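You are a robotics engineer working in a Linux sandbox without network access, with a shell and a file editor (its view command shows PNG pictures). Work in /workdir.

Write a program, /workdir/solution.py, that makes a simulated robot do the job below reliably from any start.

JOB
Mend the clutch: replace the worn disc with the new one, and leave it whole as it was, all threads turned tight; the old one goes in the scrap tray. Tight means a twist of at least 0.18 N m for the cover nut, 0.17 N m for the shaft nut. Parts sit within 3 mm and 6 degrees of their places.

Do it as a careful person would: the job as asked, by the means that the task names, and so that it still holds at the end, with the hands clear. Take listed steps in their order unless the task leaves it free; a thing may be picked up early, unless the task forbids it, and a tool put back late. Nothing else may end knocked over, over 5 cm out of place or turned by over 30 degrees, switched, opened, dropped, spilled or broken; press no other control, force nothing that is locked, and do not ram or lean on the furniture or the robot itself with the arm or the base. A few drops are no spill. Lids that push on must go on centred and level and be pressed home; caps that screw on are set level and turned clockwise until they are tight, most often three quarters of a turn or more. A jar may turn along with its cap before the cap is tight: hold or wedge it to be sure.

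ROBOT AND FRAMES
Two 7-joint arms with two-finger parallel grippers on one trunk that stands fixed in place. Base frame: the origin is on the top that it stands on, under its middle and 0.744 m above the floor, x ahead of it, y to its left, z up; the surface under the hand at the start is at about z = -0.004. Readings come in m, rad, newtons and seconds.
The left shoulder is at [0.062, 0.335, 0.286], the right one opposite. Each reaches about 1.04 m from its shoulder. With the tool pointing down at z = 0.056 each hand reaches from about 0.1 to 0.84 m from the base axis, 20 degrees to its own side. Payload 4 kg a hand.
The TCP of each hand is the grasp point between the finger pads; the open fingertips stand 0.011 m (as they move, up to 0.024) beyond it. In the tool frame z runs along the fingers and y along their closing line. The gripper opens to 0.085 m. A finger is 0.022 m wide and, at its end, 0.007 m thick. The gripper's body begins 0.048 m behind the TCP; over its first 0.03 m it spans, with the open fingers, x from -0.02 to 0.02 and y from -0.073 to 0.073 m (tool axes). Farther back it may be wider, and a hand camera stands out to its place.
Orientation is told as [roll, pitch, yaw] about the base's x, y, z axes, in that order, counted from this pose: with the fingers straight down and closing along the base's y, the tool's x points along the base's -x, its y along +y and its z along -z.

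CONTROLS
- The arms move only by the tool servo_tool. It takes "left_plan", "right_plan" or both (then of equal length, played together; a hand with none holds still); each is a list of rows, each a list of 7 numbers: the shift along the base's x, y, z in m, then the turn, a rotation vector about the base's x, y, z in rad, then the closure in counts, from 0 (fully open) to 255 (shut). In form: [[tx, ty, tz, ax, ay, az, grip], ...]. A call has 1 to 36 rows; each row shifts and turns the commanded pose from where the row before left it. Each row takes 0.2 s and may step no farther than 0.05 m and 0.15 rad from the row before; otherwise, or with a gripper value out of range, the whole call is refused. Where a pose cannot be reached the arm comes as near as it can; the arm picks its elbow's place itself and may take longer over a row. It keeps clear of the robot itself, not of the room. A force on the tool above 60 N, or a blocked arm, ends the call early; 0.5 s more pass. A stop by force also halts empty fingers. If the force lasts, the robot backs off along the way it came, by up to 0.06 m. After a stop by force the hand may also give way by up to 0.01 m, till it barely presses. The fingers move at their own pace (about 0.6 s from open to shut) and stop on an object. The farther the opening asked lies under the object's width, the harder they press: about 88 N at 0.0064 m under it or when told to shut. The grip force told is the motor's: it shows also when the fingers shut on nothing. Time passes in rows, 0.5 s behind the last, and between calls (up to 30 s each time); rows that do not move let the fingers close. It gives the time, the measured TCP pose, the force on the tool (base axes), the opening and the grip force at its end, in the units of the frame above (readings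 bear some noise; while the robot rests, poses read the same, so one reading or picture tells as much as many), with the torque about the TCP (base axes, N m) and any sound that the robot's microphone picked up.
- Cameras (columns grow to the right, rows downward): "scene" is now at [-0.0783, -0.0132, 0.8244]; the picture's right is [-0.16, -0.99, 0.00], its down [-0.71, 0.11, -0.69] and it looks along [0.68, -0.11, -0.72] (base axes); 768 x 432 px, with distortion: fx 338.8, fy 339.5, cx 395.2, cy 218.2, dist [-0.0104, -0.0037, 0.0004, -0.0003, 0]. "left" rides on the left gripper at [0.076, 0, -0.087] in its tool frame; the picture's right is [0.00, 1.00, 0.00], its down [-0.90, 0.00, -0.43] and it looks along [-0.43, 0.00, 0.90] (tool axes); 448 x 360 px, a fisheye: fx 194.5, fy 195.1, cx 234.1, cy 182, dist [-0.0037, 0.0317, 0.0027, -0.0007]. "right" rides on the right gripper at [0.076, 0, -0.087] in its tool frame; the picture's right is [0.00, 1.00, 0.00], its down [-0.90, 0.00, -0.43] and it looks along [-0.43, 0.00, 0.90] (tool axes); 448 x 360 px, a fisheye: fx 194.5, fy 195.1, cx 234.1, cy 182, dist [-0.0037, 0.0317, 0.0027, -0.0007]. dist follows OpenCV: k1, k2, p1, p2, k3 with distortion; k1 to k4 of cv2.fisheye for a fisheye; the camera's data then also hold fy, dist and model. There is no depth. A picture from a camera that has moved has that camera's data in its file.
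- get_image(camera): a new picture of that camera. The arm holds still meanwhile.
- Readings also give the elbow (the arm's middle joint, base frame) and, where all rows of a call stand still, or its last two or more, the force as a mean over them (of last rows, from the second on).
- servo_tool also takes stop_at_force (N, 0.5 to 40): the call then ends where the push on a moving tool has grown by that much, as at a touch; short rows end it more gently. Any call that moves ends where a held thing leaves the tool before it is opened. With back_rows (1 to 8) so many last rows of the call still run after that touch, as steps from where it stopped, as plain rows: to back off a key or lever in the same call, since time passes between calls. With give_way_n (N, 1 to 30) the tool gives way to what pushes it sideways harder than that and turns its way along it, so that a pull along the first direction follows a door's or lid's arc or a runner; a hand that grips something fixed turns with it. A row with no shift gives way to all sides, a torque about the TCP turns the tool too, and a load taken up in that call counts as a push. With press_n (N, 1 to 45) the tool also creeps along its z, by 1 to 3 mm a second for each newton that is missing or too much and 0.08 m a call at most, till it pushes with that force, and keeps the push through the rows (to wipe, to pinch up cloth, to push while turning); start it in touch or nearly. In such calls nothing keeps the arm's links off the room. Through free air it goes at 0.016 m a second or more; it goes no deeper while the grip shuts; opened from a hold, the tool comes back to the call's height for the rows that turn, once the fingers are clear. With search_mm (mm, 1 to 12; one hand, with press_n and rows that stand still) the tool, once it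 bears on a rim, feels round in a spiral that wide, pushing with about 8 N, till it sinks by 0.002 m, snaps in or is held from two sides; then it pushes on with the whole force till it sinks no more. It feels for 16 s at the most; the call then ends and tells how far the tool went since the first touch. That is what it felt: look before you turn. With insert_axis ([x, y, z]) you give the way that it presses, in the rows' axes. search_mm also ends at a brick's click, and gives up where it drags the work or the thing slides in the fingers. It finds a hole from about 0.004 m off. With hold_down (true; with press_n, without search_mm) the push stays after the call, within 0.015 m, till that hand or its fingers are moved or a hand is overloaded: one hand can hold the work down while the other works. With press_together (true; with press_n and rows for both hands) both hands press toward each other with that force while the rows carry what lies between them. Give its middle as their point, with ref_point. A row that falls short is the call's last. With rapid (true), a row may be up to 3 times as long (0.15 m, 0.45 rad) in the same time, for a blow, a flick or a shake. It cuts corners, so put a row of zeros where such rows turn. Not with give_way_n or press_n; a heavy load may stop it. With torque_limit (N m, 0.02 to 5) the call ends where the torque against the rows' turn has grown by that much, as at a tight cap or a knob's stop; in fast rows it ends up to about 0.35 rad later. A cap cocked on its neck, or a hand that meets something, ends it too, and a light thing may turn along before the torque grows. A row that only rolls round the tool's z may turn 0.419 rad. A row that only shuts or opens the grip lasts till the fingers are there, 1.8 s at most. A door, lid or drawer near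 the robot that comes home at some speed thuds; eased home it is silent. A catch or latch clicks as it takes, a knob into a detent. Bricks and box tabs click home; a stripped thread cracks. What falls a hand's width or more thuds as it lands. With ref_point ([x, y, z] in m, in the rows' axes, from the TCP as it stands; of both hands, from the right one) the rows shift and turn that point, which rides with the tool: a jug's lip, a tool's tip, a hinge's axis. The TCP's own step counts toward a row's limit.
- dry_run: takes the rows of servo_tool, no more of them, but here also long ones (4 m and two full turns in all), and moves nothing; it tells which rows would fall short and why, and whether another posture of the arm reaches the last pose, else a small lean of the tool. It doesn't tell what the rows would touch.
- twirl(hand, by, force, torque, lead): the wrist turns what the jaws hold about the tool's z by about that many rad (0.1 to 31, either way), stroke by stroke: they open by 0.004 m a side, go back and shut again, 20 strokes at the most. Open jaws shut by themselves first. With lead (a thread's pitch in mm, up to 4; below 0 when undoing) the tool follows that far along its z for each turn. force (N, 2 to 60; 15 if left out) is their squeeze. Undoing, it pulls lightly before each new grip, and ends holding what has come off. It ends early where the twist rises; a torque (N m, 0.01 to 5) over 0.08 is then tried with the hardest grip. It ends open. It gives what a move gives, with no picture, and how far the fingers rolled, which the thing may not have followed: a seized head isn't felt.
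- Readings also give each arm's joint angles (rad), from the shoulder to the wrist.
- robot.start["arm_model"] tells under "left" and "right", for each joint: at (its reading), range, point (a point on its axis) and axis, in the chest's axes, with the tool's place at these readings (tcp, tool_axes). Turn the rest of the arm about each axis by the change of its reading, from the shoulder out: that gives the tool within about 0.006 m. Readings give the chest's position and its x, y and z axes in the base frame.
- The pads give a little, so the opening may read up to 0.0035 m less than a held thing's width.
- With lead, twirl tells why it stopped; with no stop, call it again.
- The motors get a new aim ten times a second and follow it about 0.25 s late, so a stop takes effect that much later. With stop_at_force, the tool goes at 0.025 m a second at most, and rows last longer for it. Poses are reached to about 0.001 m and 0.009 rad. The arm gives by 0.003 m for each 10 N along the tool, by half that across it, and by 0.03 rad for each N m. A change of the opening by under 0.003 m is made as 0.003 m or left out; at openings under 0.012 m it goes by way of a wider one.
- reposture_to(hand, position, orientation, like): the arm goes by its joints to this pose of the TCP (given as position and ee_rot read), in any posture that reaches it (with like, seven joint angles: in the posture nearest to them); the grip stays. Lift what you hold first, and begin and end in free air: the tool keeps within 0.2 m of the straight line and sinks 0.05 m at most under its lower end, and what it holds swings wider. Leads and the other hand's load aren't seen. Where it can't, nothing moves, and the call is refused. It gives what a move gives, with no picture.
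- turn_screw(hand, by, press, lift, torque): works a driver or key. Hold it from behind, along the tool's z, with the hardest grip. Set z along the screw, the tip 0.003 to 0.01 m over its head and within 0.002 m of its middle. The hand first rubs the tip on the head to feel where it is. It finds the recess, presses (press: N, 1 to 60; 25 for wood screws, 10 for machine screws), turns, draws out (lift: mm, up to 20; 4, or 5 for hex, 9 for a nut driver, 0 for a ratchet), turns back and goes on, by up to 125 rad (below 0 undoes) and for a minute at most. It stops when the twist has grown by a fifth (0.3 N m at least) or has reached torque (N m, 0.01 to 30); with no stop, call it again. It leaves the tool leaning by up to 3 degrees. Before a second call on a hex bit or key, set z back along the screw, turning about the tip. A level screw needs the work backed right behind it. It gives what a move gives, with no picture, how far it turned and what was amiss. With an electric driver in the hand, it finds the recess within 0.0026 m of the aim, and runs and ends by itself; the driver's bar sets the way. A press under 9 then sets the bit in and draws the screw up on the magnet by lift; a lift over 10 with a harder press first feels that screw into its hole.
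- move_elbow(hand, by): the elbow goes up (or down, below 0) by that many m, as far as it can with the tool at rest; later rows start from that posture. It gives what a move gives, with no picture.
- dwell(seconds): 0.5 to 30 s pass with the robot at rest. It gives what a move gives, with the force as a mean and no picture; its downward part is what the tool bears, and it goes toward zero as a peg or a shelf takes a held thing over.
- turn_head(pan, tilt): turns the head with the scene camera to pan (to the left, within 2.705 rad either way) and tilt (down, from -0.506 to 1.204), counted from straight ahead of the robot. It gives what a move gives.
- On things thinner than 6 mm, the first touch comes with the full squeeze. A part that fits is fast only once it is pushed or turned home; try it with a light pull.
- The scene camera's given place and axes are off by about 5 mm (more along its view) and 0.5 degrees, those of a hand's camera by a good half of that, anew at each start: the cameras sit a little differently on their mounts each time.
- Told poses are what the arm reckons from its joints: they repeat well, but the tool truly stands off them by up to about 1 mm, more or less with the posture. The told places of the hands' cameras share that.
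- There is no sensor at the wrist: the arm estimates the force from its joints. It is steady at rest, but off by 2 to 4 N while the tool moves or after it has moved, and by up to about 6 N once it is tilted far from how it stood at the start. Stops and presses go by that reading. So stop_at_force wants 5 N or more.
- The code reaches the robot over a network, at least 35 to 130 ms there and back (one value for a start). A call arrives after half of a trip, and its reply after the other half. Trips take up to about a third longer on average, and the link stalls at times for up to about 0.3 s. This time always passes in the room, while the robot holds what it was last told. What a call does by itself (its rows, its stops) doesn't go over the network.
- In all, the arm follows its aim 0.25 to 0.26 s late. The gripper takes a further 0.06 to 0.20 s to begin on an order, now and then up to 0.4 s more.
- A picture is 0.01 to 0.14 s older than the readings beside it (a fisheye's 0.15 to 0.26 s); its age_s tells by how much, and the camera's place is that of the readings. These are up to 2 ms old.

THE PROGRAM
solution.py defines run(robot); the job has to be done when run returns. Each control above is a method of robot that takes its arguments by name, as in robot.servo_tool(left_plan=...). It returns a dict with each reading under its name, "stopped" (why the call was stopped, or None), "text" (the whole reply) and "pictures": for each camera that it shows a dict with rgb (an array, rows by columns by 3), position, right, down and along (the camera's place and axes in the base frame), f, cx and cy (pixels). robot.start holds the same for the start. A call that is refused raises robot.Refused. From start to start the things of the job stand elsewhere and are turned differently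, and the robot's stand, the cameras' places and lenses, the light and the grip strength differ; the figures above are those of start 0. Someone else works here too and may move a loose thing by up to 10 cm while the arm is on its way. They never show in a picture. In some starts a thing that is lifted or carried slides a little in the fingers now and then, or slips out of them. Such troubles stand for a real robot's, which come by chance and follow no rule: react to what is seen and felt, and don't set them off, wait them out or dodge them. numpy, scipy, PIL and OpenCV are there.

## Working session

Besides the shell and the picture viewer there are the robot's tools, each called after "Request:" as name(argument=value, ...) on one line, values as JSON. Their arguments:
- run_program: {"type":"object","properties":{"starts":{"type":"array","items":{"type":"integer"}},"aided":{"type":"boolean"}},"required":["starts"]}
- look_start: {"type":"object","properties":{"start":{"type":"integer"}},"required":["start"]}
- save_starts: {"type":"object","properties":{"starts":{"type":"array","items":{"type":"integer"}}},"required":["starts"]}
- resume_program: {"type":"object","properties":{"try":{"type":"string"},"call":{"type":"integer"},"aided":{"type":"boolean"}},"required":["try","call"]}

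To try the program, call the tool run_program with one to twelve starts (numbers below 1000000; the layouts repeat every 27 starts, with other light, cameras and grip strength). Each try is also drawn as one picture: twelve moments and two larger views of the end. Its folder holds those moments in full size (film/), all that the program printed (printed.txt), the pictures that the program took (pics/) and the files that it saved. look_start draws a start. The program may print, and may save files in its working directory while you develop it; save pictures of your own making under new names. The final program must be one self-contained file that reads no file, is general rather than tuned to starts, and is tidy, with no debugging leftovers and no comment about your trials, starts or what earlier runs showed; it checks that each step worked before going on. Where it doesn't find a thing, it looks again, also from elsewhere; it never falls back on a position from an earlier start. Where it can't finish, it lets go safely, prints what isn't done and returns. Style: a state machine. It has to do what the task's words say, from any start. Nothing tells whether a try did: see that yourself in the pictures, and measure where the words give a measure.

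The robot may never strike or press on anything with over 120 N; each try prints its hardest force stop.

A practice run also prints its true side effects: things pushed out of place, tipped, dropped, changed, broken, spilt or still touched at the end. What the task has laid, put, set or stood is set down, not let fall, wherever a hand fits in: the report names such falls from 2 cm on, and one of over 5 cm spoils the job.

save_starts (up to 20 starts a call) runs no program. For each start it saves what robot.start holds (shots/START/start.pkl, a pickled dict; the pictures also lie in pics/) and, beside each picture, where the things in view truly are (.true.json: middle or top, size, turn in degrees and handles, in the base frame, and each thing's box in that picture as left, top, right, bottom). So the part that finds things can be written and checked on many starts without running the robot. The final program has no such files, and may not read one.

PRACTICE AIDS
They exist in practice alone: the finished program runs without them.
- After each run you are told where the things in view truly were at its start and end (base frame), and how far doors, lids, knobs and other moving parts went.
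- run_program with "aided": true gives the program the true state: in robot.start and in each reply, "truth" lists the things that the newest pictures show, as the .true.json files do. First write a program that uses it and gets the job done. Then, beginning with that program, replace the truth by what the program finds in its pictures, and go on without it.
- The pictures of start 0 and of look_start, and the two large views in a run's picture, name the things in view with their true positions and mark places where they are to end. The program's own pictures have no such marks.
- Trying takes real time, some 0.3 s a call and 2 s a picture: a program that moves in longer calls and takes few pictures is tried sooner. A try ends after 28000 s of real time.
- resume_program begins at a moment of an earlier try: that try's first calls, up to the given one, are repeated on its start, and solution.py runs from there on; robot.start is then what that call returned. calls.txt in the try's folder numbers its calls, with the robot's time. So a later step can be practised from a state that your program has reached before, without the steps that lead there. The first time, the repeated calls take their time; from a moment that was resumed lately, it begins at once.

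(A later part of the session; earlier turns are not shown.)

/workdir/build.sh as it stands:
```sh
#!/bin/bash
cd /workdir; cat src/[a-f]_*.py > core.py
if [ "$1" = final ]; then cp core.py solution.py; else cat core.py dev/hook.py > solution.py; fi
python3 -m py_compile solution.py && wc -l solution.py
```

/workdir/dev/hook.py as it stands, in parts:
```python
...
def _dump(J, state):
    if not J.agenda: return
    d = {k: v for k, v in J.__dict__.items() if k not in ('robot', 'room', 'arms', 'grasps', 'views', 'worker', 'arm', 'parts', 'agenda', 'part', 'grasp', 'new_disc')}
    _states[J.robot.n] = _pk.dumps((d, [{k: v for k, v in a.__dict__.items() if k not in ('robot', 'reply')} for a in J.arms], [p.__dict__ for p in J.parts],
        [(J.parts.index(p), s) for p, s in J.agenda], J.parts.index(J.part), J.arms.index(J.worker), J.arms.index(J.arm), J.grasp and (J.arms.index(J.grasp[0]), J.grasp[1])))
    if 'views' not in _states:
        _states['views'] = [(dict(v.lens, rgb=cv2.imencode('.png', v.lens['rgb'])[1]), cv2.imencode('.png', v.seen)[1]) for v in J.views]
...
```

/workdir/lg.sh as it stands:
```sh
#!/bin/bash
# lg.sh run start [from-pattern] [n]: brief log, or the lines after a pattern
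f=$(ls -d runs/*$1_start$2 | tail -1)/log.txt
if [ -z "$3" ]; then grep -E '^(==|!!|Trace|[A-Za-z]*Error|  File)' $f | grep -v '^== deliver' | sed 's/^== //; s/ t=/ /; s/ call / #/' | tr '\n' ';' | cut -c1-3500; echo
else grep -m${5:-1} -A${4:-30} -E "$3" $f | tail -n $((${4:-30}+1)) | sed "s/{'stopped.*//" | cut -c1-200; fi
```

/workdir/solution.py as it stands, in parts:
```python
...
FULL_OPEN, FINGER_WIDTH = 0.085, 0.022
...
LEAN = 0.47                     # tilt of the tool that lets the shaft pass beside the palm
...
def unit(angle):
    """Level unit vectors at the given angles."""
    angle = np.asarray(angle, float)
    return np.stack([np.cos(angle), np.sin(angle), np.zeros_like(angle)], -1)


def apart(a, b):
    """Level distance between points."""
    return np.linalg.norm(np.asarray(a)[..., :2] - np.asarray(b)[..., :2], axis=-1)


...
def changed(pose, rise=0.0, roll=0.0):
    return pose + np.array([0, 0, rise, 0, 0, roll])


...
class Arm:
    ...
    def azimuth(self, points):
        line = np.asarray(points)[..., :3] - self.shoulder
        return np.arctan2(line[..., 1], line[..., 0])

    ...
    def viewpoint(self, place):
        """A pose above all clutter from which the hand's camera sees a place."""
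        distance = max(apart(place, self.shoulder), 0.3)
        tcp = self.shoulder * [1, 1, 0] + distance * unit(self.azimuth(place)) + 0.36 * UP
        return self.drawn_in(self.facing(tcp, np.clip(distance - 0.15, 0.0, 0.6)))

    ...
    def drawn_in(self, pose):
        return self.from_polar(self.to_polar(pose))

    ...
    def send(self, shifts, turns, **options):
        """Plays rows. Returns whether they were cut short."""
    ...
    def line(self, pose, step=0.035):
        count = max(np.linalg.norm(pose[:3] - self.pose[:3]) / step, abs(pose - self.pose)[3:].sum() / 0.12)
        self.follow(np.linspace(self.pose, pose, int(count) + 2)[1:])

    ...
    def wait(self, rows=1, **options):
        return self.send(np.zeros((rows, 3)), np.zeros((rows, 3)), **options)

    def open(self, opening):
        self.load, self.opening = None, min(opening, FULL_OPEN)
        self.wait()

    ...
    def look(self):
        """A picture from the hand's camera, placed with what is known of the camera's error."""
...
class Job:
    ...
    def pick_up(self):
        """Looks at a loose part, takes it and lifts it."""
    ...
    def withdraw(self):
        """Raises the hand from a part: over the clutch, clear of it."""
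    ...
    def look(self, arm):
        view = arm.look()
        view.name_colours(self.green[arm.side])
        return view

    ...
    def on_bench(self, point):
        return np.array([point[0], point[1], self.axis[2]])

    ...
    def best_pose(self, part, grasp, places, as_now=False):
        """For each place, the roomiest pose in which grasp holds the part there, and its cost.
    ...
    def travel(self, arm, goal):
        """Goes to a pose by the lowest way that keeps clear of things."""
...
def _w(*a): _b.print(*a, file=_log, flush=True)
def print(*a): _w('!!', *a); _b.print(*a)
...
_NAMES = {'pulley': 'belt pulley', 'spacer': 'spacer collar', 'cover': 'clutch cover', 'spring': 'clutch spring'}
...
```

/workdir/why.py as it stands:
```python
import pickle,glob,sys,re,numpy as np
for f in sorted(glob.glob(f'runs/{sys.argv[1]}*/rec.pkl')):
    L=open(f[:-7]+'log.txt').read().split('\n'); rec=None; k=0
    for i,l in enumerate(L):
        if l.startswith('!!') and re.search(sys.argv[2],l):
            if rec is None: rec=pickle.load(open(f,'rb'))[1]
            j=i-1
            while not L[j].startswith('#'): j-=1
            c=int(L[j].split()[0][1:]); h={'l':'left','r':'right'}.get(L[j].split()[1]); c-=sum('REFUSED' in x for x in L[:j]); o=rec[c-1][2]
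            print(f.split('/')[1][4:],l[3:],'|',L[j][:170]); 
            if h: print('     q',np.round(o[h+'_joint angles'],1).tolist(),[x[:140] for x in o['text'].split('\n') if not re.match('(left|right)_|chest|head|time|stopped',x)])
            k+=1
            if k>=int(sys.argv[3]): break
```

Request:
run_program(starts=[31,33,35,38,41,44,46,47,49,50,51,53], aided=true)

```text
start 31: the program ran to its end; ended at 1612 s after 899 calls; force stops 0; side effects: none; picture: runs/020_start31/film.png
truly, at the start (base frame, m): new disc middle [0.77, 0.163, 0.01], turned -176.0 degrees; clutch cover middle [0.674, -0.267, 0.068], turned 92.0 degrees; belt pulley middle [0.674, -0.267, 0.112], turned 92.0 degrees; cover nut middle [0.676, -0.343, 0.063], turned -168.0 degrees; cover nut middle [0.672, -0.192, 0.061], turned 92.0 degrees; shaft nut middle [0.674, -0.267, 0.128], turned 92.0 degrees; scrap tray top [0.857, -0.043, 0.004], turned 126.0 degrees; leaflet middle [0.523, 0.099, 0.133], turned -88.0 degrees; leaflet middle [0.463, -0.343, 0.133], turned 92.0 degrees; tension nut middle [0.292, -0.292, 0.015], turned -88.0 degrees; tension nut middle [0.294, -0.35, 0.015], turned -88.0 degrees; tension nut middle [0.291, -0.235, 0.015], turned -88.0 degrees; beehive spring middle [0.235, -0.294, 0.016], turned -88.0 degrees; beehive spring middle [0.237, -0.351, 0.016], turned -88.0 degrees; beehive spring middle [0.233, -0.236, 0.016], turned -88.0 degrees; spring board middle [0.235, -0.294, 0.004], turned -88.0 degrees
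truly, at the end (base frame, m): clutch cover middle [0.674, -0.267, 0.068], turned 91.0 degrees; belt pulley middle [0.675, -0.267, 0.112], turned 91.0 degrees; cover nut middle [0.676, -0.343, 0.061], turned -64.0 degrees; cover nut middle [0.672, -0.192, 0.061], turned 163.0 degrees; shaft nut middle [0.674, -0.267, 0.128], turned 10.0 degrees; worn disc middle [0.858, -0.044, 0.014], turned 90.0 degrees; scrap tray top [0.857, -0.043, 0.004], turned 126.0 degrees; leaflet middle [0.427, -0.784, 0.133], turned -88.0 degrees; leaflet middle [0.339, 1.014, 0.133], turned -88.0 degrees; trims board middle [0.208, -0.86, 0.019], turned -88.0 degrees; leaflet middle [0.383, 0.575, 0.133], turned 92.0 degrees; waistband patch middle [0.256, -0.651, 0.018], turned -88.0 degrees; pocket sample middle [0.161, -0.653, 0.018], turned -88.0 degrees
The new disc is in, the nuts are tight and the worn disc lies in the scrap tray.

start 33: the program ran to its end; ended at 1418 s after 840 calls; force stops 0; side effects: none; picture: runs/020_start33/film.png
truly, at the start (base frame, m): new disc middle [0.868, -0.058, 0.005], turned 128.0 degrees; clutch cover middle [0.677, -0.23, 0.062], turned 90.0 degrees; belt pulley middle [0.677, -0.23, 0.105], turned 90.0 degrees; cover nut middle [0.677, -0.304, 0.056], turned -80.0 degrees; cover nut middle [0.677, -0.156, 0.056], turned 97.0 degrees; shaft nut middle [0.677, -0.23, 0.122], turned 157.0 degrees; leaflet middle [0.463, -0.3, 0.133], turned 90.0 degrees; leaflet middle [0.536, 0.14, 0.133], turned -90.0 degrees; felt washer middle [0.293, 0.209, 0.012], turned -90.0 degrees; tension nut middle [0.298, -0.306, 0.011], turned -90.0 degrees; tension nut middle [0.298, -0.245, 0.011], turned -90.0 degrees;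 felt washer middle [0.293, 0.265, 0.012], turned -90.0 degrees; tension nut middle [0.298, -0.184, 0.011], turned -90.0 degrees; tension disc middle [0.237, 0.209, 0.012], turned -90.0 degrees; eyelet bar middle [0.317, 0.01, 0.004], turned -90.0 degrees; felt washer middle [0.293, 0.32, 0.012], turned -90.0 degrees
truly, at the end (base frame, m): new disc middle [0.677, -0.23, 0.038], turned 134.0 degrees; clutch cover middle [0.678, -0.23, 0.062], turned 90.0 degrees; spacer collar middle [0.725, -0.465, 0.0], turned -148.0 degrees; belt pulley middle [0.858, -0.31, 0.003], turned 82.0 degrees; cover nut middle [0.677, -0.304, 0.055], turned -74.0 degrees; cover nut middle [0.677, -0.156, 0.055], turned -18.0 degrees; worn disc middle [0.849, 0.275, 0.009], turned 124.0 degrees; scrap tray top [0.849, 0.277, -0.001], turned 70.0 degrees; leaflet middle [0.416, -0.74, 0.133], turned -90.0 degrees; leaflet middle [0.408, 0.62, 0.133], turned 90.0 degrees; trims board middle [0.195, -0.81, 0.013], turned -90.0 degrees
pick_up spacer: the fingers did not find it
pick_up spacer: the fingers did not find it
pick_up spacer: the fingers did not find it
pick_up spacer: the fingers did not find it
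pick_up spacer: the fingers did not find it
pick_up spacer: the fingers did not find it
pick_up spacer: the fingers did not find it
pick_up spacer: the fingers did not find it
pick_up spacer: the fingers did not find it
Not done: the spacer is not fitted; the pulley is not fitted; the shaft nut is not fitted

start 35: the program ran to its end; ended at 693 s after 391 calls; force stops 0; side effects: none; picture: runs/020_start35/film.png
truly, at the start (base frame, m): new disc middle [0.842, -0.157, 0.006], turned -106.0 degrees; clutch cover middle [0.656, -0.318, 0.064], turned 83.0 degrees; belt pulley middle [0.656, -0.318, 0.106], turned 83.0 degrees; cover nut middle [0.647, -0.391, 0.057], turned -31.0 degrees; cover nut middle [0.665, -0.245, 0.058], turned 118.0 degrees; shaft nut middle [0.656, -0.318, 0.124], turned 95.0 degrees; scrap tray top [0.857, 0.148, 0.001], turned -104.0 degrees; leaflet middle [0.56, 0.066, 0.127], turned -97.0 degrees; leaflet middle [0.433, -0.361, 0.127], turned 79.0 degrees; felt washer middle [0.331, 0.16, 0.015], turned -97.0 degrees; tension nut middle [0.27, -0.347, 0.014], turned -97.0 degrees; felt washer middle [0.338, 0.219, 0.015], turned -97.0 degrees; tension nut middle [0.277, -0.287, 0.014], turned -97.0 degrees; eyelet bar middle [0.327, -0.036, 0.005], turned -97.0 degrees; felt washer middle [0.346, 0.279, 0.015], turned -97.0 degrees; beehive spring middle [0.21, -0.34, 0.015], turned -97.0 degrees
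truly, at the end (base frame, m): new disc middle [0.842, -0.157, 0.006], turned -106.0 degrees; clutch cover middle [0.656, -0.318, 0.083], turned 85.0 degrees; spacer collar middle [0.855, -0.399, 0.002], turned 75.0 degrees; belt pulley middle [0.836, -0.317, 0.005], turned 82.0 degrees; cover nut middle [0.656, -0.578, 0.006], turned 173.0 degrees; cover nut middle [0.576, -0.538, 0.006], turned -170.0 degrees; shaft nut middle [0.636, -0.518, 0.004], turned -63.0 degrees; worn disc middle [0.656, -0.318, 0.04], turned 83.0 degrees; scrap tray top [0.857, 0.148, 0.001], turned -104.0 degrees; leaflet middle [0.335, -0.793, 0.127], turned -97.0 degrees; square mast middle [0.598, -0.794, 0.115], turned 83.0 degrees; leaflet middle [0.512, 0.999, 0.127], turned -97.0 degrees
take_off cover: it slipped out of the fingers
take_off spring: the hand met something on the way down
take_off spring: the hand met something on the way down
take_off spring: the hand met something on the way down
take_off spring: the right arm could not go on
recover spring: the right arm could not go on
take_off spring: the hand met something on the way down
take_off spring: the hand met something on the way down
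take_off spring: the right arm could not go on
recover spring: the right arm could not go on
Not done: the worn disc is not scrapped; the new disc is not fitted; the cover is not fitted; the cover nut is not fitted; the cover nut is not fitted; the spacer is not fitted; the pulley is not fitted; the shaft nut is not fitted

start 38: the program ran to its end; ended at 1674 s after 873 calls; force stops 0; side effects: none; picture: runs/020_start38/film.png
truly, at the start (base frame, m): new disc middle [0.886, 0.226, 0.005], turned 40.0 degrees; clutch cover middle [0.682, -0.25, 0.063], turned 88.0 degrees; belt pulley middle [0.682, -0.25, 0.106], turned 88.0 degrees; cover nut middle [0.679, -0.324, 0.057], turned -110.0 degrees; cover nut middle [0.684, -0.175, 0.056], turned 88.0 degrees; shaft nut middle [0.682, -0.25, 0.122], turned 88.0 degrees; scrap tray top [0.809, 0.015, -0.001], turned 100.0 degrees; leaflet middle [0.553, 0.125, 0.12], turned -92.0 degrees; felt washer middle [0.313, 0.203, 0.013], turned -92.0 degrees; leaflet middle [0.403, -0.75, 0.12], turned -92.0 degrees; waistband patch middle [0.243, -0.607, 0.012], turned -92.0 degrees; tension disc middle [0.257, 0.205, 0.012], turned -92.0 degrees; felt washer middle [0.315, 0.258, 0.013], turned -92.0 degrees; eyelet bar middle [0.33, 0.003, 0.004], turned -92.0 degrees; zip sample middle [0.192, -0.517, 0.015], turned -92.0 degrees; tension disc middle [0.259, 0.26, 0.012], turned -92.0 degrees
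truly, at the end (base frame, m): new disc middle [0.682, -0.249, 0.039], turned 34.0 degrees; clutch cover middle [0.682, -0.25, 0.063], turned 88.0 degrees; belt pulley middle [0.682, -0.25, 0.106], turned 89.0 degrees; cover nut middle [0.679, -0.324, 0.056], turned -50.0 degrees; cover nut middle [0.684, -0.175, 0.056], turned 109.0 degrees; shaft nut middle [0.682, -0.25, 0.122], turned -40.0 degrees; worn disc middle [0.808, 0.015, 0.009], turned 105.0 degrees; scrap tray top [0.809, 0.015, -0.001], turned 100.0 degrees; leaflet middle [0.403, -0.75, 0.12], turned -92.0 degrees; trims board middle [0.18, -0.813, 0.014], turned -92.0 degrees; leaflet middle [0.425, 1.05, 0.12], turned -92.0 degrees; leaflet middle [0.443, 0.609, 0.12], turned 88.0 degrees
The new disc is in, the nuts are tight and the worn disc lies in the scrap tray.

start 41: the program ran to its end; ended at 1606 s after 835 calls; force stops 0; side effects: none; picture: runs/020_start41/film.png
truly, at the start (base frame, m): new disc middle [0.8, -0.148, 0.002], turned 133.0 degrees; clutch cover middle [0.659, -0.274, 0.06], turned 88.0 degrees; belt pulley middle [0.659, -0.274, 0.102], turned 88.0 degrees; cover nut middle [0.656, -0.348, 0.053], turned 88.0 degrees; cover nut middle [0.661, -0.2, 0.054], turned 122.0 degrees; shaft nut middle [0.659, -0.274, 0.119], turned -40.0 degrees; scrap tray top [0.87, 0.233, -0.004], turned 148.0 degrees; leaflet middle [0.531, 0.101, 0.122], turned -92.0 degrees; leaflet middle [0.466, -0.342, 0.122], turned 86.0 degrees; tension nut middle [0.283, -0.275, 0.008], turned -92.0 degrees; tension nut middle [0.285, -0.211, 0.008], turned -92.0 degrees; tension nut middle [0.28, -0.34, 0.008], turned -92.0 degrees; beehive spring middle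 [0.218, -0.273, 0.009], turned -92.0 degrees; eyelet bar middle [0.308, -0.021, 0.001], turned -92.0 degrees; beehive spring middle [0.221, -0.209, 0.009], turned -92.0 degrees; felt washer middle [0.293, 0.176, 0.01], turned -92.0 degrees
truly, at the end (base frame, m): new disc middle [0.659, -0.274, 0.036], turned 124.0 degrees; clutch cover middle [0.659, -0.274, 0.06], turned 88.0 degrees; belt pulley middle [0.659, -0.274, 0.102], turned 87.0 degrees; cover nut middle [0.656, -0.348, 0.053], turned 103.0 degrees; cover nut middle [0.661, -0.2, 0.053], turned -158.0 degrees; shaft nut middle [0.659, -0.274, 0.119], turned 34.0 degrees; worn disc middle [0.871, 0.236, 0.006], turned 109.0 degrees; scrap tray top [0.87, 0.233, -0.004], turned 149.0 degrees; leaflet middle [0.379, -0.774, 0.122], turned -92.0 degrees; leaflet middle [0.405, 1.026, 0.122], turned -92.0 degrees; trims board middle [0.156, -0.836, 0.011], turned -92.0 degrees; leaflet middle [0.421, 0.585, 0.122], turned 88.0 degrees
The new disc is in, the nuts are tight and the worn disc lies in the scrap tray.

start 44: the program ran to its end; ended at 1615 s after 884 calls; force stops 0; side effects: none; picture: runs/020_start44/film.png
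truly, at the start (base frame, m): clutch cover middle [0.703, -0.29, 0.058], turned 96.0 degrees; belt pulley middle [0.703, -0.29, 0.1], turned 96.0 degrees; cover nut middle [0.71, -0.363, 0.052], turned -132.0 degrees; cover nut middle [0.696, -0.216, 0.051], turned 96.0 degrees; shaft nut middle [0.703, -0.29, 0.116], turned 96.0 degrees; scrap tray top [0.745, -0.051, -0.005], turned -105.0 degrees; tension nut middle [0.321, -0.282, 0.007], turned -84.0 degrees; leaflet middle [0.521, -0.381, 0.114], turned 94.0 degrees; tension nut middle [0.327, -0.342, 0.007], turned -84.0 degrees; leaflet middle [0.526, 0.064, 0.114], turned -84.0 degrees; beehive spring middle [0.261, -0.288, 0.007], turned -84.0 degrees; beehive spring middle [0.267, -0.348, 0.007], turned -84.0 degrees; tension nut middle [0.333, -0.402, 0.007], turned -84.0 degrees; spring board middle [0.267, -0.348, -0.005], turned -84.0 degrees; beehive spring middle [0.273, -0.408, 0.007], turned -84.0 degrees; seat bush middle [0.201, -0.294, 0.004], turned -84.0 degrees
truly, at the end (base frame, m): clutch cover middle [0.703, -0.29, 0.058], turned 95.0 degrees; belt pulley middle [0.703, -0.29, 0.1], turned 95.0 degrees; cover nut middle [0.71, -0.363, 0.051], turned 61.0 degrees; cover nut middle [0.696, -0.216, 0.051], turned 3.0 degrees; shaft nut middle [0.703, -0.29, 0.116], turned -27.0 degrees; worn disc middle [0.747, -0.041, 0.005], turned -119.0 degrees; scrap tray top [0.745, -0.051, -0.005], turned -105.0 degrees; leaflet middle [0.275, 0.964, 0.114], turned -84.0 degrees; leaflet middle [0.493, -0.823, 0.114], turned -84.0 degrees; pocket sample middle [0.216, -0.714, 0.01], turned -84.0 degrees; waistband patch middle [0.318, -0.704, 0.01], turned -84.0 degrees; trims board middle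 [0.281, -0.915, 0.011], turned -84.0 degrees
The new disc is in, the nuts are tight and the worn disc lies in the scrap tray.

start 46: the program ran to its end; ended at 1720 s after 886 calls; force stops 0; side effects: none; picture: runs/020_start46/film.png
truly, at the start (base frame, m): clutch cover middle [0.689, -0.31, 0.063], turned 93.0 degrees; belt pulley middle [0.689, -0.31, 0.107], turned 93.0 degrees; cover nut middle [0.693, -0.386, 0.056], turned 93.0 degrees; cover nut middle [0.685, -0.234, 0.056], turned 93.0 degrees; shaft nut middle [0.689, -0.31, 0.124], turned -56.0 degrees; scrap tray top [0.824, -0.05, -0.003], turned 165.0 degrees; leaflet middle [0.528, 0.052, 0.125], turned -87.0 degrees; leaflet middle [0.474, -0.387, 0.125], turned 92.0 degrees; tension nut middle [0.308, -0.283, 0.009], turned -87.0 degrees; tension nut middle [0.312, -0.345, 0.009], turned -87.0 degrees; felt washer middle [0.288, 0.103, 0.013], turned -87.0 degrees; beehive spring middle [0.247, -0.286, 0.011], turned -87.0 degrees; felt washer middle [0.284, 0.164, 0.013], turned -87.0 degrees; tension nut middle [0.315, -0.407, 0.009], turned -87.0 degrees; beehive spring middle [0.25, -0.348, 0.011], turned -87.0 degrees; spring board middle [0.25, -0.348, -0.002], turned -87.0 degrees
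truly, at the end (base frame, m): new disc middle [0.689, -0.31, 0.038], turned 69.0 degrees; clutch cover middle [0.689, -0.31, 0.063], turned 93.0 degrees; belt pulley middle [0.689, -0.31, 0.107], turned 93.0 degrees; cover nut middle [0.693, -0.386, 0.056], turned -39.0 degrees; cover nut middle [0.685, -0.234, 0.056], turned 0.0 degrees; shaft nut middle [0.689, -0.31, 0.124], turned 167.0 degrees; worn disc middle [0.828, -0.056, 0.008], turned 111.0 degrees; scrap tray top [0.825, -0.05, -0.003], turned 165.0 degrees; leaflet middle [0.32, 0.962, 0.125], turned -87.0 degrees; leaflet middle [0.454, -0.833, 0.125], turned -87.0 degrees; waistband patch middle [0.282, -0.697, 0.011], turned -87.0 degrees; trims board middle [0.238, -0.915, 0.013], turned -87.0 degrees; pocket sample middle [0.184, -0.702, 0.011], turned -87.0 degrees
The new disc is in, the nuts are tight and the worn disc lies in the scrap tray.

start 47: the program ran to its end; ended at 1522 s after 798 calls; force stops 0; side effects: none; picture: runs/020_start47/film.png
truly, at the start (base frame, m): new disc middle [0.84, -0.234, 0.007], turned 106.0 degrees; clutch cover middle [0.658, -0.293, 0.068], turned 89.0 degrees; belt pulley middle [0.658, -0.293, 0.113], turned 89.0 degrees; cover nut middle [0.657, -0.372, 0.062], turned 67.0 degrees; cover nut middle [0.659, -0.215, 0.062], turned 24.0 degrees; shaft nut middle [0.658, -0.293, 0.13], turned 89.0 degrees; scrap tray top [0.825, 0.024, 0.0], turned 58.0 degrees; leaflet middle [0.443, -0.359, 0.133], turned 89.0 degrees; leaflet middle [0.524, 0.079, 0.133], turned -91.0 degrees; tension nut middle [0.279, -0.363, 0.012], turned -91.0 degrees; tension nut middle [0.28, -0.301, 0.012], turned -91.0 degrees; beehive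 spring middle [0.217, -0.362, 0.013], turned -91.0 degrees; tension nut middle [0.281, -0.239, 0.012], turned -91.0 degrees; beehive spring middle [0.218, -0.3, 0.013], turned -91.0 degrees; button fly sample middle [0.174, -0.508, 0.014], turned -91.0 degrees
truly, at the end (base frame, m): clutch cover middle [0.658, -0.293, 0.068], turned 89.0 degrees; belt pulley middle [0.658, -0.294, 0.113], turned 88.0 degrees; cover nut middle [0.657, -0.372, 0.06], turned -146.0 degrees; cover nut middle [0.659, -0.215, 0.06], turned 164.0 degrees; shaft nut middle [0.658, -0.293, 0.13], turned -121.0 degrees; worn disc middle [0.824, 0.025, 0.011], turned 99.0 degrees; scrap tray top [0.825, 0.024, 0.0], turned 58.0 degrees; leaflet middle [0.387, -0.798, 0.133], turned -91.0 degrees; leaflet middle [0.381, 1.002, 0.133], turned -91.0 degrees; trims board middle [0.165, -0.864, 0.016], turned -91.0 degrees; waistband patch middle [0.224, -0.652, 0.014], turned -91.0 degrees; leaflet middle [0.405, 0.562, 0.133], turned 89.0 degrees
The new disc is in, the nuts are tight and the worn disc lies in the scrap tray.

start 49: the program ran to its end; ended at 784 s after 462 calls; force stops 0; side effects: none; picture: runs/020_start49/film.png
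truly, at the start (base frame, m): new disc middle [0.735, -0.096, 0.007], turned 81.0 degrees; clutch cover middle [0.665, -0.284, 0.067], turned 90.0 degrees; belt pulley middle [0.665, -0.284, 0.112], turned 90.0 degrees; cover nut middle [0.664, -0.362, 0.06], turned 90.0 degrees; cover nut middle [0.665, -0.206, 0.062], turned -92.0 degrees; shaft nut middle [0.665, -0.284, 0.13], turned 90.0 degrees; scrap tray top [0.786, 0.081, 0.0], turned 96.0 degrees; leaflet middle [0.526, 0.087, 0.123], turned -90.0 degrees; waistband patch middle [0.234, -0.653, 0.014], turned -90.0 degrees; felt washer middle [0.29, 0.152, 0.016], turned -90.0 degrees; leaflet middle [0.4, -0.792, 0.123], turned -90.0 degrees; zip sample middle [0.183, -0.565, 0.016], turned -90.0 degrees; eyelet bar middle [0.307, -0.042, 0.006], turned -90.0 degrees; pocket sample middle [0.139, -0.653, 0.014], turned -90.0 degrees; sample rest middle [0.182, -0.586, 0.004], turned -90.0 degrees; felt washer middle [0.291, 0.214, 0.016], turned -90.0 degrees
truly, at the end (base frame, m): new disc middle [0.735, -0.096, 0.007], turned 81.0 degrees; clutch spring middle [0.845, -0.204, 0.005], turned 80.0 degrees; clutch cover middle [0.749, -0.462, 0.021], turned 85.0 degrees; spacer collar middle [0.805, -0.584, 0.002], turned 65.0 degrees; belt pulley middle [0.845, -0.284, 0.005], turned 88.0 degrees; cover nut middle [0.705, -0.625, 0.006], turned 27.0 degrees; cover nut middle [0.626, -0.623, 0.006], turned 116.0 degrees; shaft nut middle [0.665, -0.585, 0.004], turned -119.0 degrees; worn disc middle [0.665, -0.284, 0.042], turned 91.0 degrees; scrap tray top [0.786, 0.081, 0.0], turned 96.0 degrees; leaflet middle [0.4, -0.792, 0.123], turned -90.0 degrees; leaflet middle [0.373, 1.008, 0.123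], turned -90.0 degrees; trims board middle [0.178, -0.861, 0.016], turned -90.0 degrees; waistband patch middle [0.234, -0.653, 0.014], turned -90.0 degrees; leaflet middle [0.403, 0.568, 0.123], turned 90.0 degrees
park spacer: it touches down too early
take_off worn disc: it slipped out of the fingers
pick_up worn disc: the hand met something on the way down
pick_up worn disc: the hand met something on the way down
pick_up worn disc: the right arm could not go on
recover worn disc: the right arm could not go on
pick_up worn disc: the hand met something on the way down
pick_up worn disc: the hand met something on the way down
pick_up worn disc: the hand met something on the way down
pick_up worn disc: the hand met something on the way down
Not done: the worn disc is not scrapped; the new disc is not fitted; the spring is not fitted; the cover is not fitted; the cover nut is not fitted; the cover nut is not fitted; the spacer is not fitted; the pulley is not fitted; the shaft nut is not fitted

start 50: the program ran to its end; ended at 860 s after 466 calls; force stops 0; side effects: none; picture: runs/020_start50/film.png
truly, at the start (base frame, m): clutch cover middle [0.666, -0.256, 0.069], turned 88.0 degrees; belt pulley middle [0.666, -0.256, 0.114], turned 88.0 degrees; cover nut middle [0.662, -0.333, 0.062], turned -103.0 degrees; cover nut middle [0.669, -0.178, 0.062], turned 88.0 degrees; shaft nut middle [0.666, -0.256, 0.131], turned 88.0 degrees; leaflet middle [0.458, -0.315, 0.128], turned 93.0 degrees; leaflet middle [0.541, 0.12, 0.128], turned -92.0 degrees; felt washer middle [0.305, 0.195, 0.017], turned -92.0 degrees; tension nut middle [0.288, -0.254, 0.014], turned -92.0 degrees; tension nut middle [0.291, -0.192, 0.014], turned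 -92.0 degrees; felt washer middle [0.308, 0.255, 0.017], turned -92.0 degrees; tension nut middle [0.286, -0.317, 0.014], turned -92.0 degrees; tension disc middle [0.245, 0.197, 0.017], turned -92.0 degrees; felt washer middle [0.311, 0.316, 0.017], turned -92.0 degrees; tension disc middle [0.247, 0.258, 0.017], turned -92.0 degrees; eyelet bar middle [0.316, 0.0, 0.007], turned -92.0 degrees
truly, at the end (base frame, m): new disc middle [0.136, -0.255, 0.023], turned 113.0 degrees; clutch spring middle [0.866, -0.176, 0.007], turned 74.0 degrees; clutch cover middle [0.746, -0.435, 0.023], turned 82.0 degrees; spacer collar middle [0.846, -0.336, 0.004], turned 80.0 degrees; belt pulley middle [0.846, -0.255, 0.007], turned 86.0 degrees; cover nut middle [0.686, -0.576, 0.008], turned -163.0 degrees; cover nut middle [0.626, -0.595, 0.008], turned -121.0 degrees; shaft nut middle [0.646, -0.535, 0.006], turned -162.0 degrees; worn disc middle [0.801, 0.004, 0.013], turned 90.0 degrees; scrap tray top [0.802, 0.006, 0.002], turned 24.0 degrees; leaflet middle [0.383, -0.754, 0.128], turned -92.0 degrees; leaflet middle [0.42, 1.046, 0.128], turned -92.0 degrees; trims board middle [0.159, -0.814, 0.017], turned -92.0 degrees; leaflet middle [0.434, 0.605, 0.128], turned 88.0 degrees
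park new disc: the left arm could not go on
park new disc: the left arm could not go on
park new disc: it found no way there; nothing moved
park new disc: it found no way there; nothing moved
park new disc: it found no way there; nothing moved
park new disc: it found no way there; nothing moved
park new disc: it found no way there; nothing moved
park new disc: it found no way there; nothing moved
park new disc: it found no way there; nothing moved
Not done: the new disc is not fitted; the spring is not fitted; the cover is not fitted; the cover nut is not fitted; the cover nut is not fitted; the spacer is not fitted; the pulley is not fitted; the shaft nut is not fitted

start 51: the program ran to its end; ended at 1698 s after 934 calls; force stops 0; side effects: none; picture: runs/020_start51/film.png
truly, at the start (base frame, m): new disc middle [0.821, -0.189, 0.008], turned -133.0 degrees; clutch cover middle [0.686, -0.329, 0.068], turned 94.0 degrees; belt pulley middle [0.686, -0.329, 0.112], turned 94.0 degrees; cover nut middle [0.691, -0.406, 0.06], turned 94.0 degrees; cover nut middle [0.68, -0.253, 0.06], turned 94.0 degrees; shaft nut middle [0.686, -0.329, 0.128], turned 94.0 degrees; scrap tray top [0.743, 0.169, 0.002], turned -135.0 degrees; leaflet middle [0.518, 0.029, 0.121], turned -86.0 degrees; leaflet middle [0.502, -0.392, 0.121], turned 90.0 degrees; tension nut middle [0.308, -0.428, 0.015], turned -86.0 degrees; tension nut middle [0.304, -0.372, 0.015], turned -86.0 degrees; tension nut middle [0.3, -0.316, 0.015], turned -86.0 degrees; scrap tray middle [0.743, 0.169, 0.009], turned -135.0 degrees; beehive spring middle [0.252, -0.432, 0.015], turned -86.0 degrees; beehive spring middle [0.248, -0.376, 0.015], turned -86.0 degrees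; felt washer middle [0.272, 0.079, 0.016], turned -86.0 degrees
truly, at the end (base frame, m): new disc middle [0.686, -0.329, 0.043], turned -129.0 degrees; clutch cover middle [0.686, -0.33, 0.068], turned 94.0 degrees; belt pulley middle [0.686, -0.329, 0.112], turned 95.0 degrees; cover nut middle [0.691, -0.406, 0.06], turned -56.0 degrees; cover nut middle [0.68, -0.253, 0.06], turned -98.0 degrees; shaft nut middle [0.686, -0.329, 0.128], turned 71.0 degrees; worn disc middle [0.743, 0.167, 0.012], turned 100.0 degrees; scrap tray top [0.743, 0.169, 0.002], turned -135.0 degrees; leaflet middle [0.292, 0.935, 0.121], turned -86.0 degrees; leaflet middle [0.462, -0.857, 0.121], turned -86.0 degrees; waistband patch middle [0.288, -0.732, 0.016], turned -86.0 degrees; pocket sample middle [0.189, -0.739, 0.016], turned -86.0 degrees; trims board middle [0.247, -0.943, 0.018], turned -86.0 degrees; zip sample middle [0.228, -0.647, 0.018], turned -86.0 degrees; sample rest middle [0.229, -0.668, 0.006], turned -86.0 degrees
The new disc is in, the nuts are tight and the worn disc lies in the scrap tray.

start 53: the program ran to its end; ended at 1714 s after 915 calls; force stops 0; side effects: none; picture: runs/020_start53/film.png
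truly, at the start (base frame, m): new disc middle [0.768, -0.103, 0.005], turned 145.0 degrees; clutch cover middle [0.686, -0.308, 0.065], turned 94.0 degrees; belt pulley middle [0.686, -0.308, 0.109], turned 94.0 degrees; cover nut middle [0.691, -0.384, 0.058], turned 117.0 degrees; cover nut middle [0.68, -0.231, 0.057], turned 94.0 degrees; shaft nut middle [0.686, -0.308, 0.126], turned -34.0 degrees; leaflet middle [0.465, -0.391, 0.125], turned 96.0 degrees; leaflet middle [0.519, 0.052, 0.125], turned -86.0 degrees; felt washer middle [0.282, 0.095, 0.015], turned -86.0 degrees; felt washer middle [0.277, 0.16, 0.015], turned -86.0 degrees; tension nut middle [0.304, -0.288, 0.012], turned -86.0 degrees; tension disc middle [0.217, 0.091, 0.015], turned -86.0 degrees; tension nut middle [0.308, -0.349, 0.012], turned -86.0 degrees; felt washer middle [0.273, 0.225, 0.015], turned -86.0 degrees; tension disc middle [0.212, 0.156, 0.015], turned -86.0 degrees; tension nut middle [0.313, -0.41, 0.012], turned -86.0 degrees
truly, at the end (base frame, m): clutch cover middle [0.686, -0.308, 0.065], turned 94.0 degrees; belt pulley middle [0.686, -0.308, 0.109], turned 116.0 degrees; cover nut middle [0.691, -0.384, 0.057], turned -58.0 degrees; cover nut middle [0.68, -0.231, 0.057], turned -162.0 degrees; shaft nut middle [0.686, -0.308, 0.125], turned 54.0 degrees; worn disc middle [0.839, 0.154, 0.009], turned 109.0 degrees; scrap tray top [0.835, 0.149, -0.001], turned 59.0 degrees; leaflet middle [0.296, 0.958, 0.125], turned -86.0 degrees; leaflet middle [0.46, -0.835, 0.125], turned -86.0 degrees; waistband patch middle [0.286, -0.709, 0.012], turned -86.0 degrees; pocket sample middle [0.188, -0.716, 0.012], turned -86.0 degrees; trims board middle [0.245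, -0.92, 0.012], turned -86.0 degrees
fit pulley: it slipped out of the fingers
The new disc is in, the nuts are tight and the worn disc lies in the scrap tray.
```

```bash
cd /workdir
./lg.sh 020 50 '^== pick_up new' 42 | cut -c1-150; python3 why.py 020_start50 'go on' 2; grep -m1 found runs/020_start50/log.txt
```

```text
== pick_up new disc t=724 call 384
  .. route (0.04, 'left', 0.85, '[65.7 144.6 -2.3]')
#385 r [-59.4 -27.2 303.9] > [733.8 -26.0 418.4] F1,0,1 Tz0.12 w85.3 g0 T[834 272 -2] y46 t0
#386 r [-455.2 -792.7 0.8] r-1.58 > [279.2 -818.3 420.2] F-1,-0,1 Tz0.18 w85.3 g0
#387 l > [278.3 819.3 420.4] F2,0,-1 Tz-0.10 w85.3 g0
#388 l [540.9 -536.6 0.0] r-1.75 > [819.5 282.5 420.0] F-0,0,1 Tz-0.01 w85.3 g0
#389 l z-335.7 > [819.2 282.7 84.4] F-0,-1,0 Tz0.02 w85.3 g0
#390 l move_elbow> [819.3 282.2 84.1] F0,1,1 Tz-0.18 w85.3 g0
#391 l > [819.4 282.4 84.0] F0,1,1 Tz-0.19 w85.3 g0
#392 pic 28 left
  .. match_rings [838.0 271.0 -2.3] 0.90
  .. find [834.8 271.9 -2.3]
#393 l > [819.3 282.3 84.0] F0,1,1 Tz-0.15 w47.3 g0
#394 l [5.0 -3.2 -37.4] > [823.7 278.4 46.7] F1,1,0 Tz-0.08 w47.3 g0
#395 l z-17.6 stop_a=7.0> [824.4 279.2 29.5] F1,1,0 Tz-0.20 w47.3 g0
#396 l > [824.3 279.3 29.5] F1,1,0 Tz-0.23 w30.3 g74 T[834 273 -2] y46 t0
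#397 l > [824.3 279.3 29.5] F1,1,0 Tz-0.19 w30.3 g74
#398 pic 29 left
  .. seen_in_hand [-15.6 -0.6 30.6] offset [-15.5 0.1 30.6]
#399 l z20.1 > [823.6 278.9 49.4] F2,1,-2 Tz-0.32 w30.3 g73 T[833 272 18] y46 t0
== deliver new disc t=754 call 399
  .. route (0.038, 'left', 0.85, '[65.7 144.6 -2.3]')
== park new disc t=754 call 399
#400 l move_elbow> [824.0 278.9 49.2] F1,1,-2 Tz-0.31 w30.3 g74 T[834 272 18] y46 t0
#401 l z335.0 > [823.9 279.0 382.7] F1,0,-0 Tz-0.04 w30.3 g74 T[834 272 351] y45 t0
#402 l [-757.1 -199.7 0.8] r0.34 > [168.1 -72.0 384.6] F0,-0,-2 Tz-0.06 w30.3 g74 T[179 -76 354] y61 t0
!! park new disc: the left arm could not go on
== recover new disc t=766 call 402
#403 l z30.0 r0.06 > [168.2 -72.3 414.7] F0,1,-3 Tz-0.12 w30.3 g74 T[180 -75 381] y64 t3
#404 l > [168.1 -72.2 414.9] F0,0,-3 Tz-0.08 w30.3 g74
== retake new disc t=767 call 404
  .. parking_spot ('new disc', '[945.7 304.6]')
== park new disc t=767 call 404
#405 l z5.3 > [168.0 -72.6 420.6] F0,1,-3 Tz-0.13 w30.3 g73 T[180 -75 387] y64 t3
#406 l reposture_to> [168.0 -72.6 419.8] F-0,1,-2 Tz-0.10 w30.3 g74 T[180 -75 386] y64 t3
#407 l [757.6 380.3 0.0] r-0.01 > [925.0 308.5 422.0] F1,0,0 Tz-0.15 w30.9 g72 T[936 305 388] y60 t0
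#408 l [8.5 0.3 -336.6] > [933.9 309.5 84.6] F-1,1,-1 Tz-0.18 w30.9 g72 T[945 306 51] y60 t1
#409 l move_elbow> [934.0 308.4 83.4] F-1,1,-2 Tz-0.12 w30.9 g72 T[945 305 50] y60 t0
#410 l z-27.1 > [934.3 308.3 56.0] F-0,0,-1 Tz-0.24 w30.9 g73 T[945 305 22] y60 t0
#411 l z-40.0 stop_a=6> [934.4 308.8 31.8] F1,-1,0 Tz0.05 w30.9 g73 T[945 305 -2] y60 t0 stopped in row 8: TOUCH
#412 l > [934.5 307.5 31.3] F1,-0,0 Tz0.02 w45.6 g0
#413 l z30.0 > [933.5 307.8 61.4] F1,-0,-2 Tz-0.13 w45.6 g0
#414 l z0.2 > [933.8 307.8 61.8] F1,0,-1 Tz-0.18 w45.6 g0
start50 park new disc: the left arm could not go on | #402 l [-757.1 -199.7 0.8] r0.34 > [168.1 -72.0 384.6] F0,-0,-2 Tz-0.06 w30.3 g74 T[179 -76 354] y61 t0
     q [3.0, 0.8, 1.9, 1.9, -0.1, 0.9, -0.8] ["left hand out of reach, approached as far as the arm can: row 29 (row 29: the arm would meet the robot's body; short by 0.008 m and 0.0 rad)", "left joints allow a turn about the tool's z of: [0.0, -1.222]"]
start50 park new disc: the left arm could not go on | #429 l [-825.8 -317.7 1.3] r0.04 > [166.1 -75.0 410.9] F2,0,-0 Tz-0.09 w30.3 g82 T[178 -78 380] y63 t0
     q [3.0, 0.4, 1.6, 1.7, 0.4, 1.1, -1.3] ["left hand out of reach, approached as far as the arm can: row 33 (row 33: the arm would meet the robot's body; short by 0.021 m and 0.0 rad)", "left joints allow a turn about the tool's z of: [0.175, -1.571]"]
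  found [660.0 -255.0 0.0] [830.0 275.0 0.0] [800.0 0.0 0.0] 0.14800000000000002
```

```bash
cd /workdir && for s in 35 49 53; do echo "--- $s"; grep -B4 -A16 'slipped out' runs/020_start$s/log.txt | grep -vE '^#[0-9]+ (. >|pic)' | cut -c1-190; done; grep -B4 'too early' runs/020_start49/log.txt | cut -c1-170;  ./lg.sh 020 33 '^== pick_up spacer' 10 | grep -E 'T\[|\.\.'
```

```text
--- 35
  .. seen_in_hand [0.3 0.3 59.8] offset [-0.3 -0.2 59.8]
#309 r z95.8 stop_a=25> [656.3 -318.5 150.5] F0,1,-1 Tz-0.07 w32.4 g0 T[655 -318 41] y83 t0 stopped in row 11: the held thing left the tool
!! take_off cover: it slipped out of the fingers
== recover cover t=575 call 309
#311 r z30.0 > [655.7 -318.4 180.5] F-0,2,0 Tz0.12 w52.8 g0
#312 r z20.4 > [656.1 -318.5 200.7] F2,0,0 Tz0.03 w52.8 g0
== search cover t=578 call 312
#314 r z159.2 > [656.1 -318.5 360.6] F-0,1,0 Tz0.10 w85.2 g0
#315 r z-0.3 r0.14 > [656.0 -318.5 360.1] F-1,-0,-1 Tz0.15 w85.2 g0
  .. match_rings [638.3 -345.5 -3.4] 0.82
#319 r [0.1 150.0 -0.0] r0.24 > [656.5 -169.2 360.7] F0,0,-0 Tz-0.07 w85.2 g0
  .. match_rings [674.3 -291.5 -3.4] 0.79
--- 49
  .. seen_in_hand [-10.2 0.3 33.2] offset [-8.5 -0.2 34.1]
#355 r z112.5 stop_a=25> [657.3 -286.5 117.0] F1,-0,-1 Tz0.03 w23.1 g0 T[665 -284 31] y91 t0 stopped in row 11: the held thing left the tool
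!! take_off worn disc: it slipped out of the fingers
== recover worn disc t=652 call 355
#357 r z30.0 > [657.0 -287.2 147.2] F0,-0,-2 Tz0.12 w43.1 g0
#358 r z35.5 > [656.8 -286.1 182.3] F-0,-2,0 Tz0.01 w43.1 g0
== search worn disc t=655 call 358
#360 r z177.5 > [657.1 -286.4 360.2] F2,-1,-1 Tz0.20 w85.1 g0
#361 r r-0.27 > [657.7 -286.7 360.0] F1,-1,0 Tz0.04 w85.1 g0
  .. match_rings [723.3 -460.5 -3.7] 0.83
#365 r [-0.1 150.1 0.0] r0.24 > [657.5 -137.7 359.4] F1,-1,-0 Tz0.09 w85.1 g0
  .. match_rings [765.3 -469.5 -3.7] 0.81
--- 53
== deliver pulley t=1384 call 732
  .. route (0.0, 'right', 0.3, None)
== fit pulley t=1384 call 732
#733 r z155.0 > [842.4 -407.1 195.9] F-1,2,-1 Tz-0.19 w46.3 g0 T[850 -408 -5] y109 t0 stopped in row 4: the held thing left the tool {'heard': 'thud'}
!! fit pulley: it slipped out of the fingers
== recover pulley t=1385 call 733
#735 r [-5.5 0.5 30.0] > [836.7 -407.1 225.7] F-1,1,-2 Tz-0.03 w67.6 g0
== search pulley t=1388 call 736
#738 r [-61.6 5.8 134.1] > [774.6 -400.5 359.5] F-1,1,-2 Tz-0.21 w85.3 g0
#739 r [67.3 -6.3 0.2] > [842.4 -406.7 361.4] F-3,2,-2 Tz-0.12 w85.3 g0
  .. match_rings [848.4 -407.1 -5.6] 1.20
#743 r [0.0 149.9 -0.7] r0.19 > [842.3 -257.3 359.9] F-3,0,-2 Tz-0.14 w85.3 g0
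  .. match_rings [848.4 -404.1 -5.6] 0.88
#175 r [179.8 -79.9 0.2] r-0.12 > [840.6 -364.1 221.2] F-0,-0,-1 Tz-0.02 w27.3 g70 T[844 -364 189] y81 t1
#176 r z-142.2 > [841.2 -363.8 78.9] F-0,-1,0 Tz0.04 w27.3 g70 T[845 -364 47] y81 t1
#177 r z-26.8 > [840.9 -364.1 52.2] F2,-1,0 Tz0.16 w27.3 g71 T[844 -364 20] y81 t1
#178 r z-40.0 stop_a=6> [840.8 -364.2 28.4] F2,-1,2 Tz0.04 w27.3 g70 T[844 -364 -4] y81 t1 stopped in row 7: TOUCH
!! park spacer: it touches down too early
  .. route (0.0, 'right', 0.3, None)
#704 r > [677.2 -156.7 174.5] F1,1,-1 Tz-0.07 w84.9 g0 T[797 -531 -5] y62 t0
  .. match_rings [795.6 -533.6 -5.3] 0.95
  .. find [796.8 -532.5 -5.3]
#710 r [1.3 -1.0 -41.5] > [793.3 -531.6 36.1] F1,1,-1 Tz0.05 w41.8 g0 T[730 -473 -5] y-147 t0
```

```bash
cd /workdir && cat > dev/exp3.py <<'E'

def _MAIN(J):
    rng = np.random.default_rng(_SEED)
    for i in _ORDER:
        part = J.part = J.parts[i]; J.agenda = [(part, 'fitted')]; J.blocked = []
        if part.state != 'loose': continue
        try:
            for _ in range(2):
                if J.pick_up() == J.deliver: break
            arm = J.arm; h = rng.uniform(.05, .17); start = part.place.copy()
            arm.line(arm.drawn_in(changed(arm.pose, h - .02)))
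            d = .02 * unit(arm.azimuth(arm.pose) + rng.choice([-1, 1]) * 1.65) * (rng.random() < .6)
            arm.load = None; arm.opening = part.width + rng.uniform(.002, .01); arm.pose[:3] += 3 * d
            arm.send(np.tile(d, (3, 1)), np.zeros((3, 3))); arm.wait(rows=8); arm.open(FULL_OPEN)
            _w('== search %s t=0 call %d' % (part.name, J.robot.n))
            for off in ((0, -.07, 0), (0, .07, 0)):
                J.travel(arm, arm.viewpoint(start + off)); J.look(arm)
            others = [p.place for p in J.parts if p is not part and p.name == part.name]
            ts = [t for t in _T['now'] if t['name'] == _NAMES.get(part.name, part.name) and all(apart(t['centre'], o) > .004 for o in others)]
            if not ts: print(part.name, 'gone'); part.state = 'lost'; continue
            t = ts[0]; part.place = J.on_bench(t['centre']); part.state = 'loose'
            print(part.name, 'h %.2f v %.2f' % (h, np.linalg.norm(d)), 'tilt', t.get('tilt'), 'moved %.3f' % apart(start + 2 * d, part.place), t['foot_top_z'])
            _w('== inspect %s t=0 call %d' % (part.name, J.robot.n))
            pose = changed(J.best_pose(part, (arm, LEAN), part.place)[0], .07)
            for side in (-1, 1):
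                J.travel(arm, arm.drawn_in(pose + np.append(side * .06 * unit(pose[3] + np.pi / 2) - .03 * unit(pose[3]), [0, 0, 0]))); J.look(arm)
            if t.get('tilt') not in (0, 180) or (t.get('tilt') and i in (3, 4, 5, 7, 8)): part.state = 'odd'
        except Trouble as e:
            print(part.name, e); J.withdraw()
E
cat > rs.sh <<'E'
#!/bin/bash
# rs.sh RUN_start PATTERN [extra file] [python lines]: build a resuming solution; prints the call
cd /workdir; ./build.sh >/dev/null; n=$(grep -m1 -E "^== $2" runs/$1/log.txt | sed 's/.*call //')
echo "_RESUME = ('/workdir/runs/$1/states.pkl', $n)" >> solution.py; [ -n "$3" ] && cat $3 >> solution.py; echo -e "$4" >> solution.py; python3 -m py_compile solution.py; echo "resume $1 at $n"
E
chmod +x rs.sh; ./rs.sh 020_start47 'pick_up new' dev/exp3.py '_SEED=1; _ORDER=[3,4,0,2,6,1,8,0,2,6,0,2,6,0,2,6,1,8,5]'; ls -la runs/020_start47/*.pkl; grep -n 'call 3[0-9][0-9]$' runs/020_start47/log.txt | tail -3; sed -n '350,352p' runs/020_start47/calls.txt
```

```text
resume 020_start47 at 375
-rw-r--r-- 1 agent agent 16296808 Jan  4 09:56 runs/020_start47/rec.pkl
-rw-r--r-- 1 agent agent  3639401 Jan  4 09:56 runs/020_start47/states.pkl
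453:== deliver new disc t=735 call 387
455:== fit new disc t=735 call 387
467:== pick_up spring t=750 call 397
350 686.9 s servo_tool
351 688.0 s servo_tool
352 688.8 s servo_tool
```

Request:
resume_program(try="020_start47", call=375, aided=true)

```text
start 47: the program crashed; ended at 721 s after 0 calls; force stops 0; side effects: none; picture: runs/021_start47/film.png
truly, at the start (base frame, m): new disc middle [0.84, -0.234, 0.007], turned 106.0 degrees; clutch cover middle [0.658, -0.293, 0.068], turned 89.0 degrees; belt pulley middle [0.658, -0.293, 0.113], turned 89.0 degrees; cover nut middle [0.657, -0.372, 0.062], turned 67.0 degrees; cover nut middle [0.659, -0.215, 0.062], turned 24.0 degrees; shaft nut middle [0.658, -0.293, 0.13], turned 89.0 degrees; scrap tray top [0.825, 0.024, 0.0], turned 58.0 degrees; leaflet middle [0.443, -0.359, 0.133], turned 89.0 degrees; leaflet middle [0.524, 0.079, 0.133], turned -91.0 degrees; tension nut middle [0.279, -0.363, 0.012], turned -91.0 degrees; tension nut middle [0.28, -0.301, 0.012], turned -91.0 degrees; beehive spring middle [0.217, -0.362, 0.013], turned -91.0 degrees; tension nut middle [0.281, -0.239, 0.012], turned -91.0 degrees; beehive spring middle [0.218, -0.3, 0.013], turned -91.0 degrees; button fly sample middle [0.174, -0.508, 0.014], turned -91.0 degrees
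truly, at the end (base frame, m): new disc middle [0.84, -0.234, 0.007], turned 106.0 degrees; clutch spring middle [0.878, -0.353, 0.005], turned 68.0 degrees; clutch cover middle [0.678, -0.494, 0.021], turned 76.0 degrees; spacer collar middle [0.818, -0.474, 0.002], turned 76.0 degrees; belt pulley middle [0.818, -0.393, 0.005], turned 80.0 degrees; cover nut middle [0.558, -0.655, 0.006], turned -73.0 degrees; shaft nut middle [0.718, -0.113, 0.004], turned -118.0 degrees; worn disc middle [0.824, 0.025, 0.011], turned 99.0 degrees; scrap tray top [0.825, 0.024, 0.0], turned 58.0 degrees; scrap tray middle [0.825, 0.024, 0.007], turned 58.0 degrees; leaflet middle [0.524, 0.079, 0.133], turned -91.0 degrees; leaflet middle [0.381, 1.002, 0.133], turned -91.0 degrees; leaflet middle [0.405, 0.562, 0.133], turned 89.0 degrees
Traceback (most recent call last):
  File "solution.py", line 1466, in run
    try: _MAIN(J) if '_MAIN' in globals() else J.run()
         ~~~~~^^^
  File "solution.py", line 1478, in _MAIN
    if J.pick_up() == J.deliver: break
       ~~~~~~~~~^^
  File "solution.py", line 1435, in g
    _dump(self, f.__name__)
    ~~~~~^^^^^^^^^^^^^^^^^^
  File "solution.py", line 1415, in _dump
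    _states[J.robot.n] = _pk.dumps((d, [{k: v for k, v in a.__dict__.items() if k not in ('robot', 'reply')} for a in J.arms], [p.__dict__ for p in J.parts],
                         ~~~~~~~~~^^^^^^^^^^^^^^^^^^^^^^^^^^^^^^^^^^^^^^^^^^^^^^^^^^^^^^^^^^^^^^^^^^^^^^^^^^^^^^^^^^^^^^^^^^^^^^^^^^^^^^^^^^^^^^^^^^^^^^^^^^^
_pickle.PicklingError: Can't pickle <class '<run_path>.Job'>: import of module '<run_path>' failed
```

```bash
cd /workdir && sed -i "s/if k not in ('robot', 'room', 'arms',/if not callable(v) and k not in ('robot', 'room', 'arms',/" dev/hook.py && ./rs.sh 020_start47 'pick_up new' dev/exp3.py '_SEED=1; _ORDER=[3,4,0,2,6,1,8,0,2,6,0,2,6,0,2,6,1,8,5]'
```

```text
resume 020_start47 at 375
```

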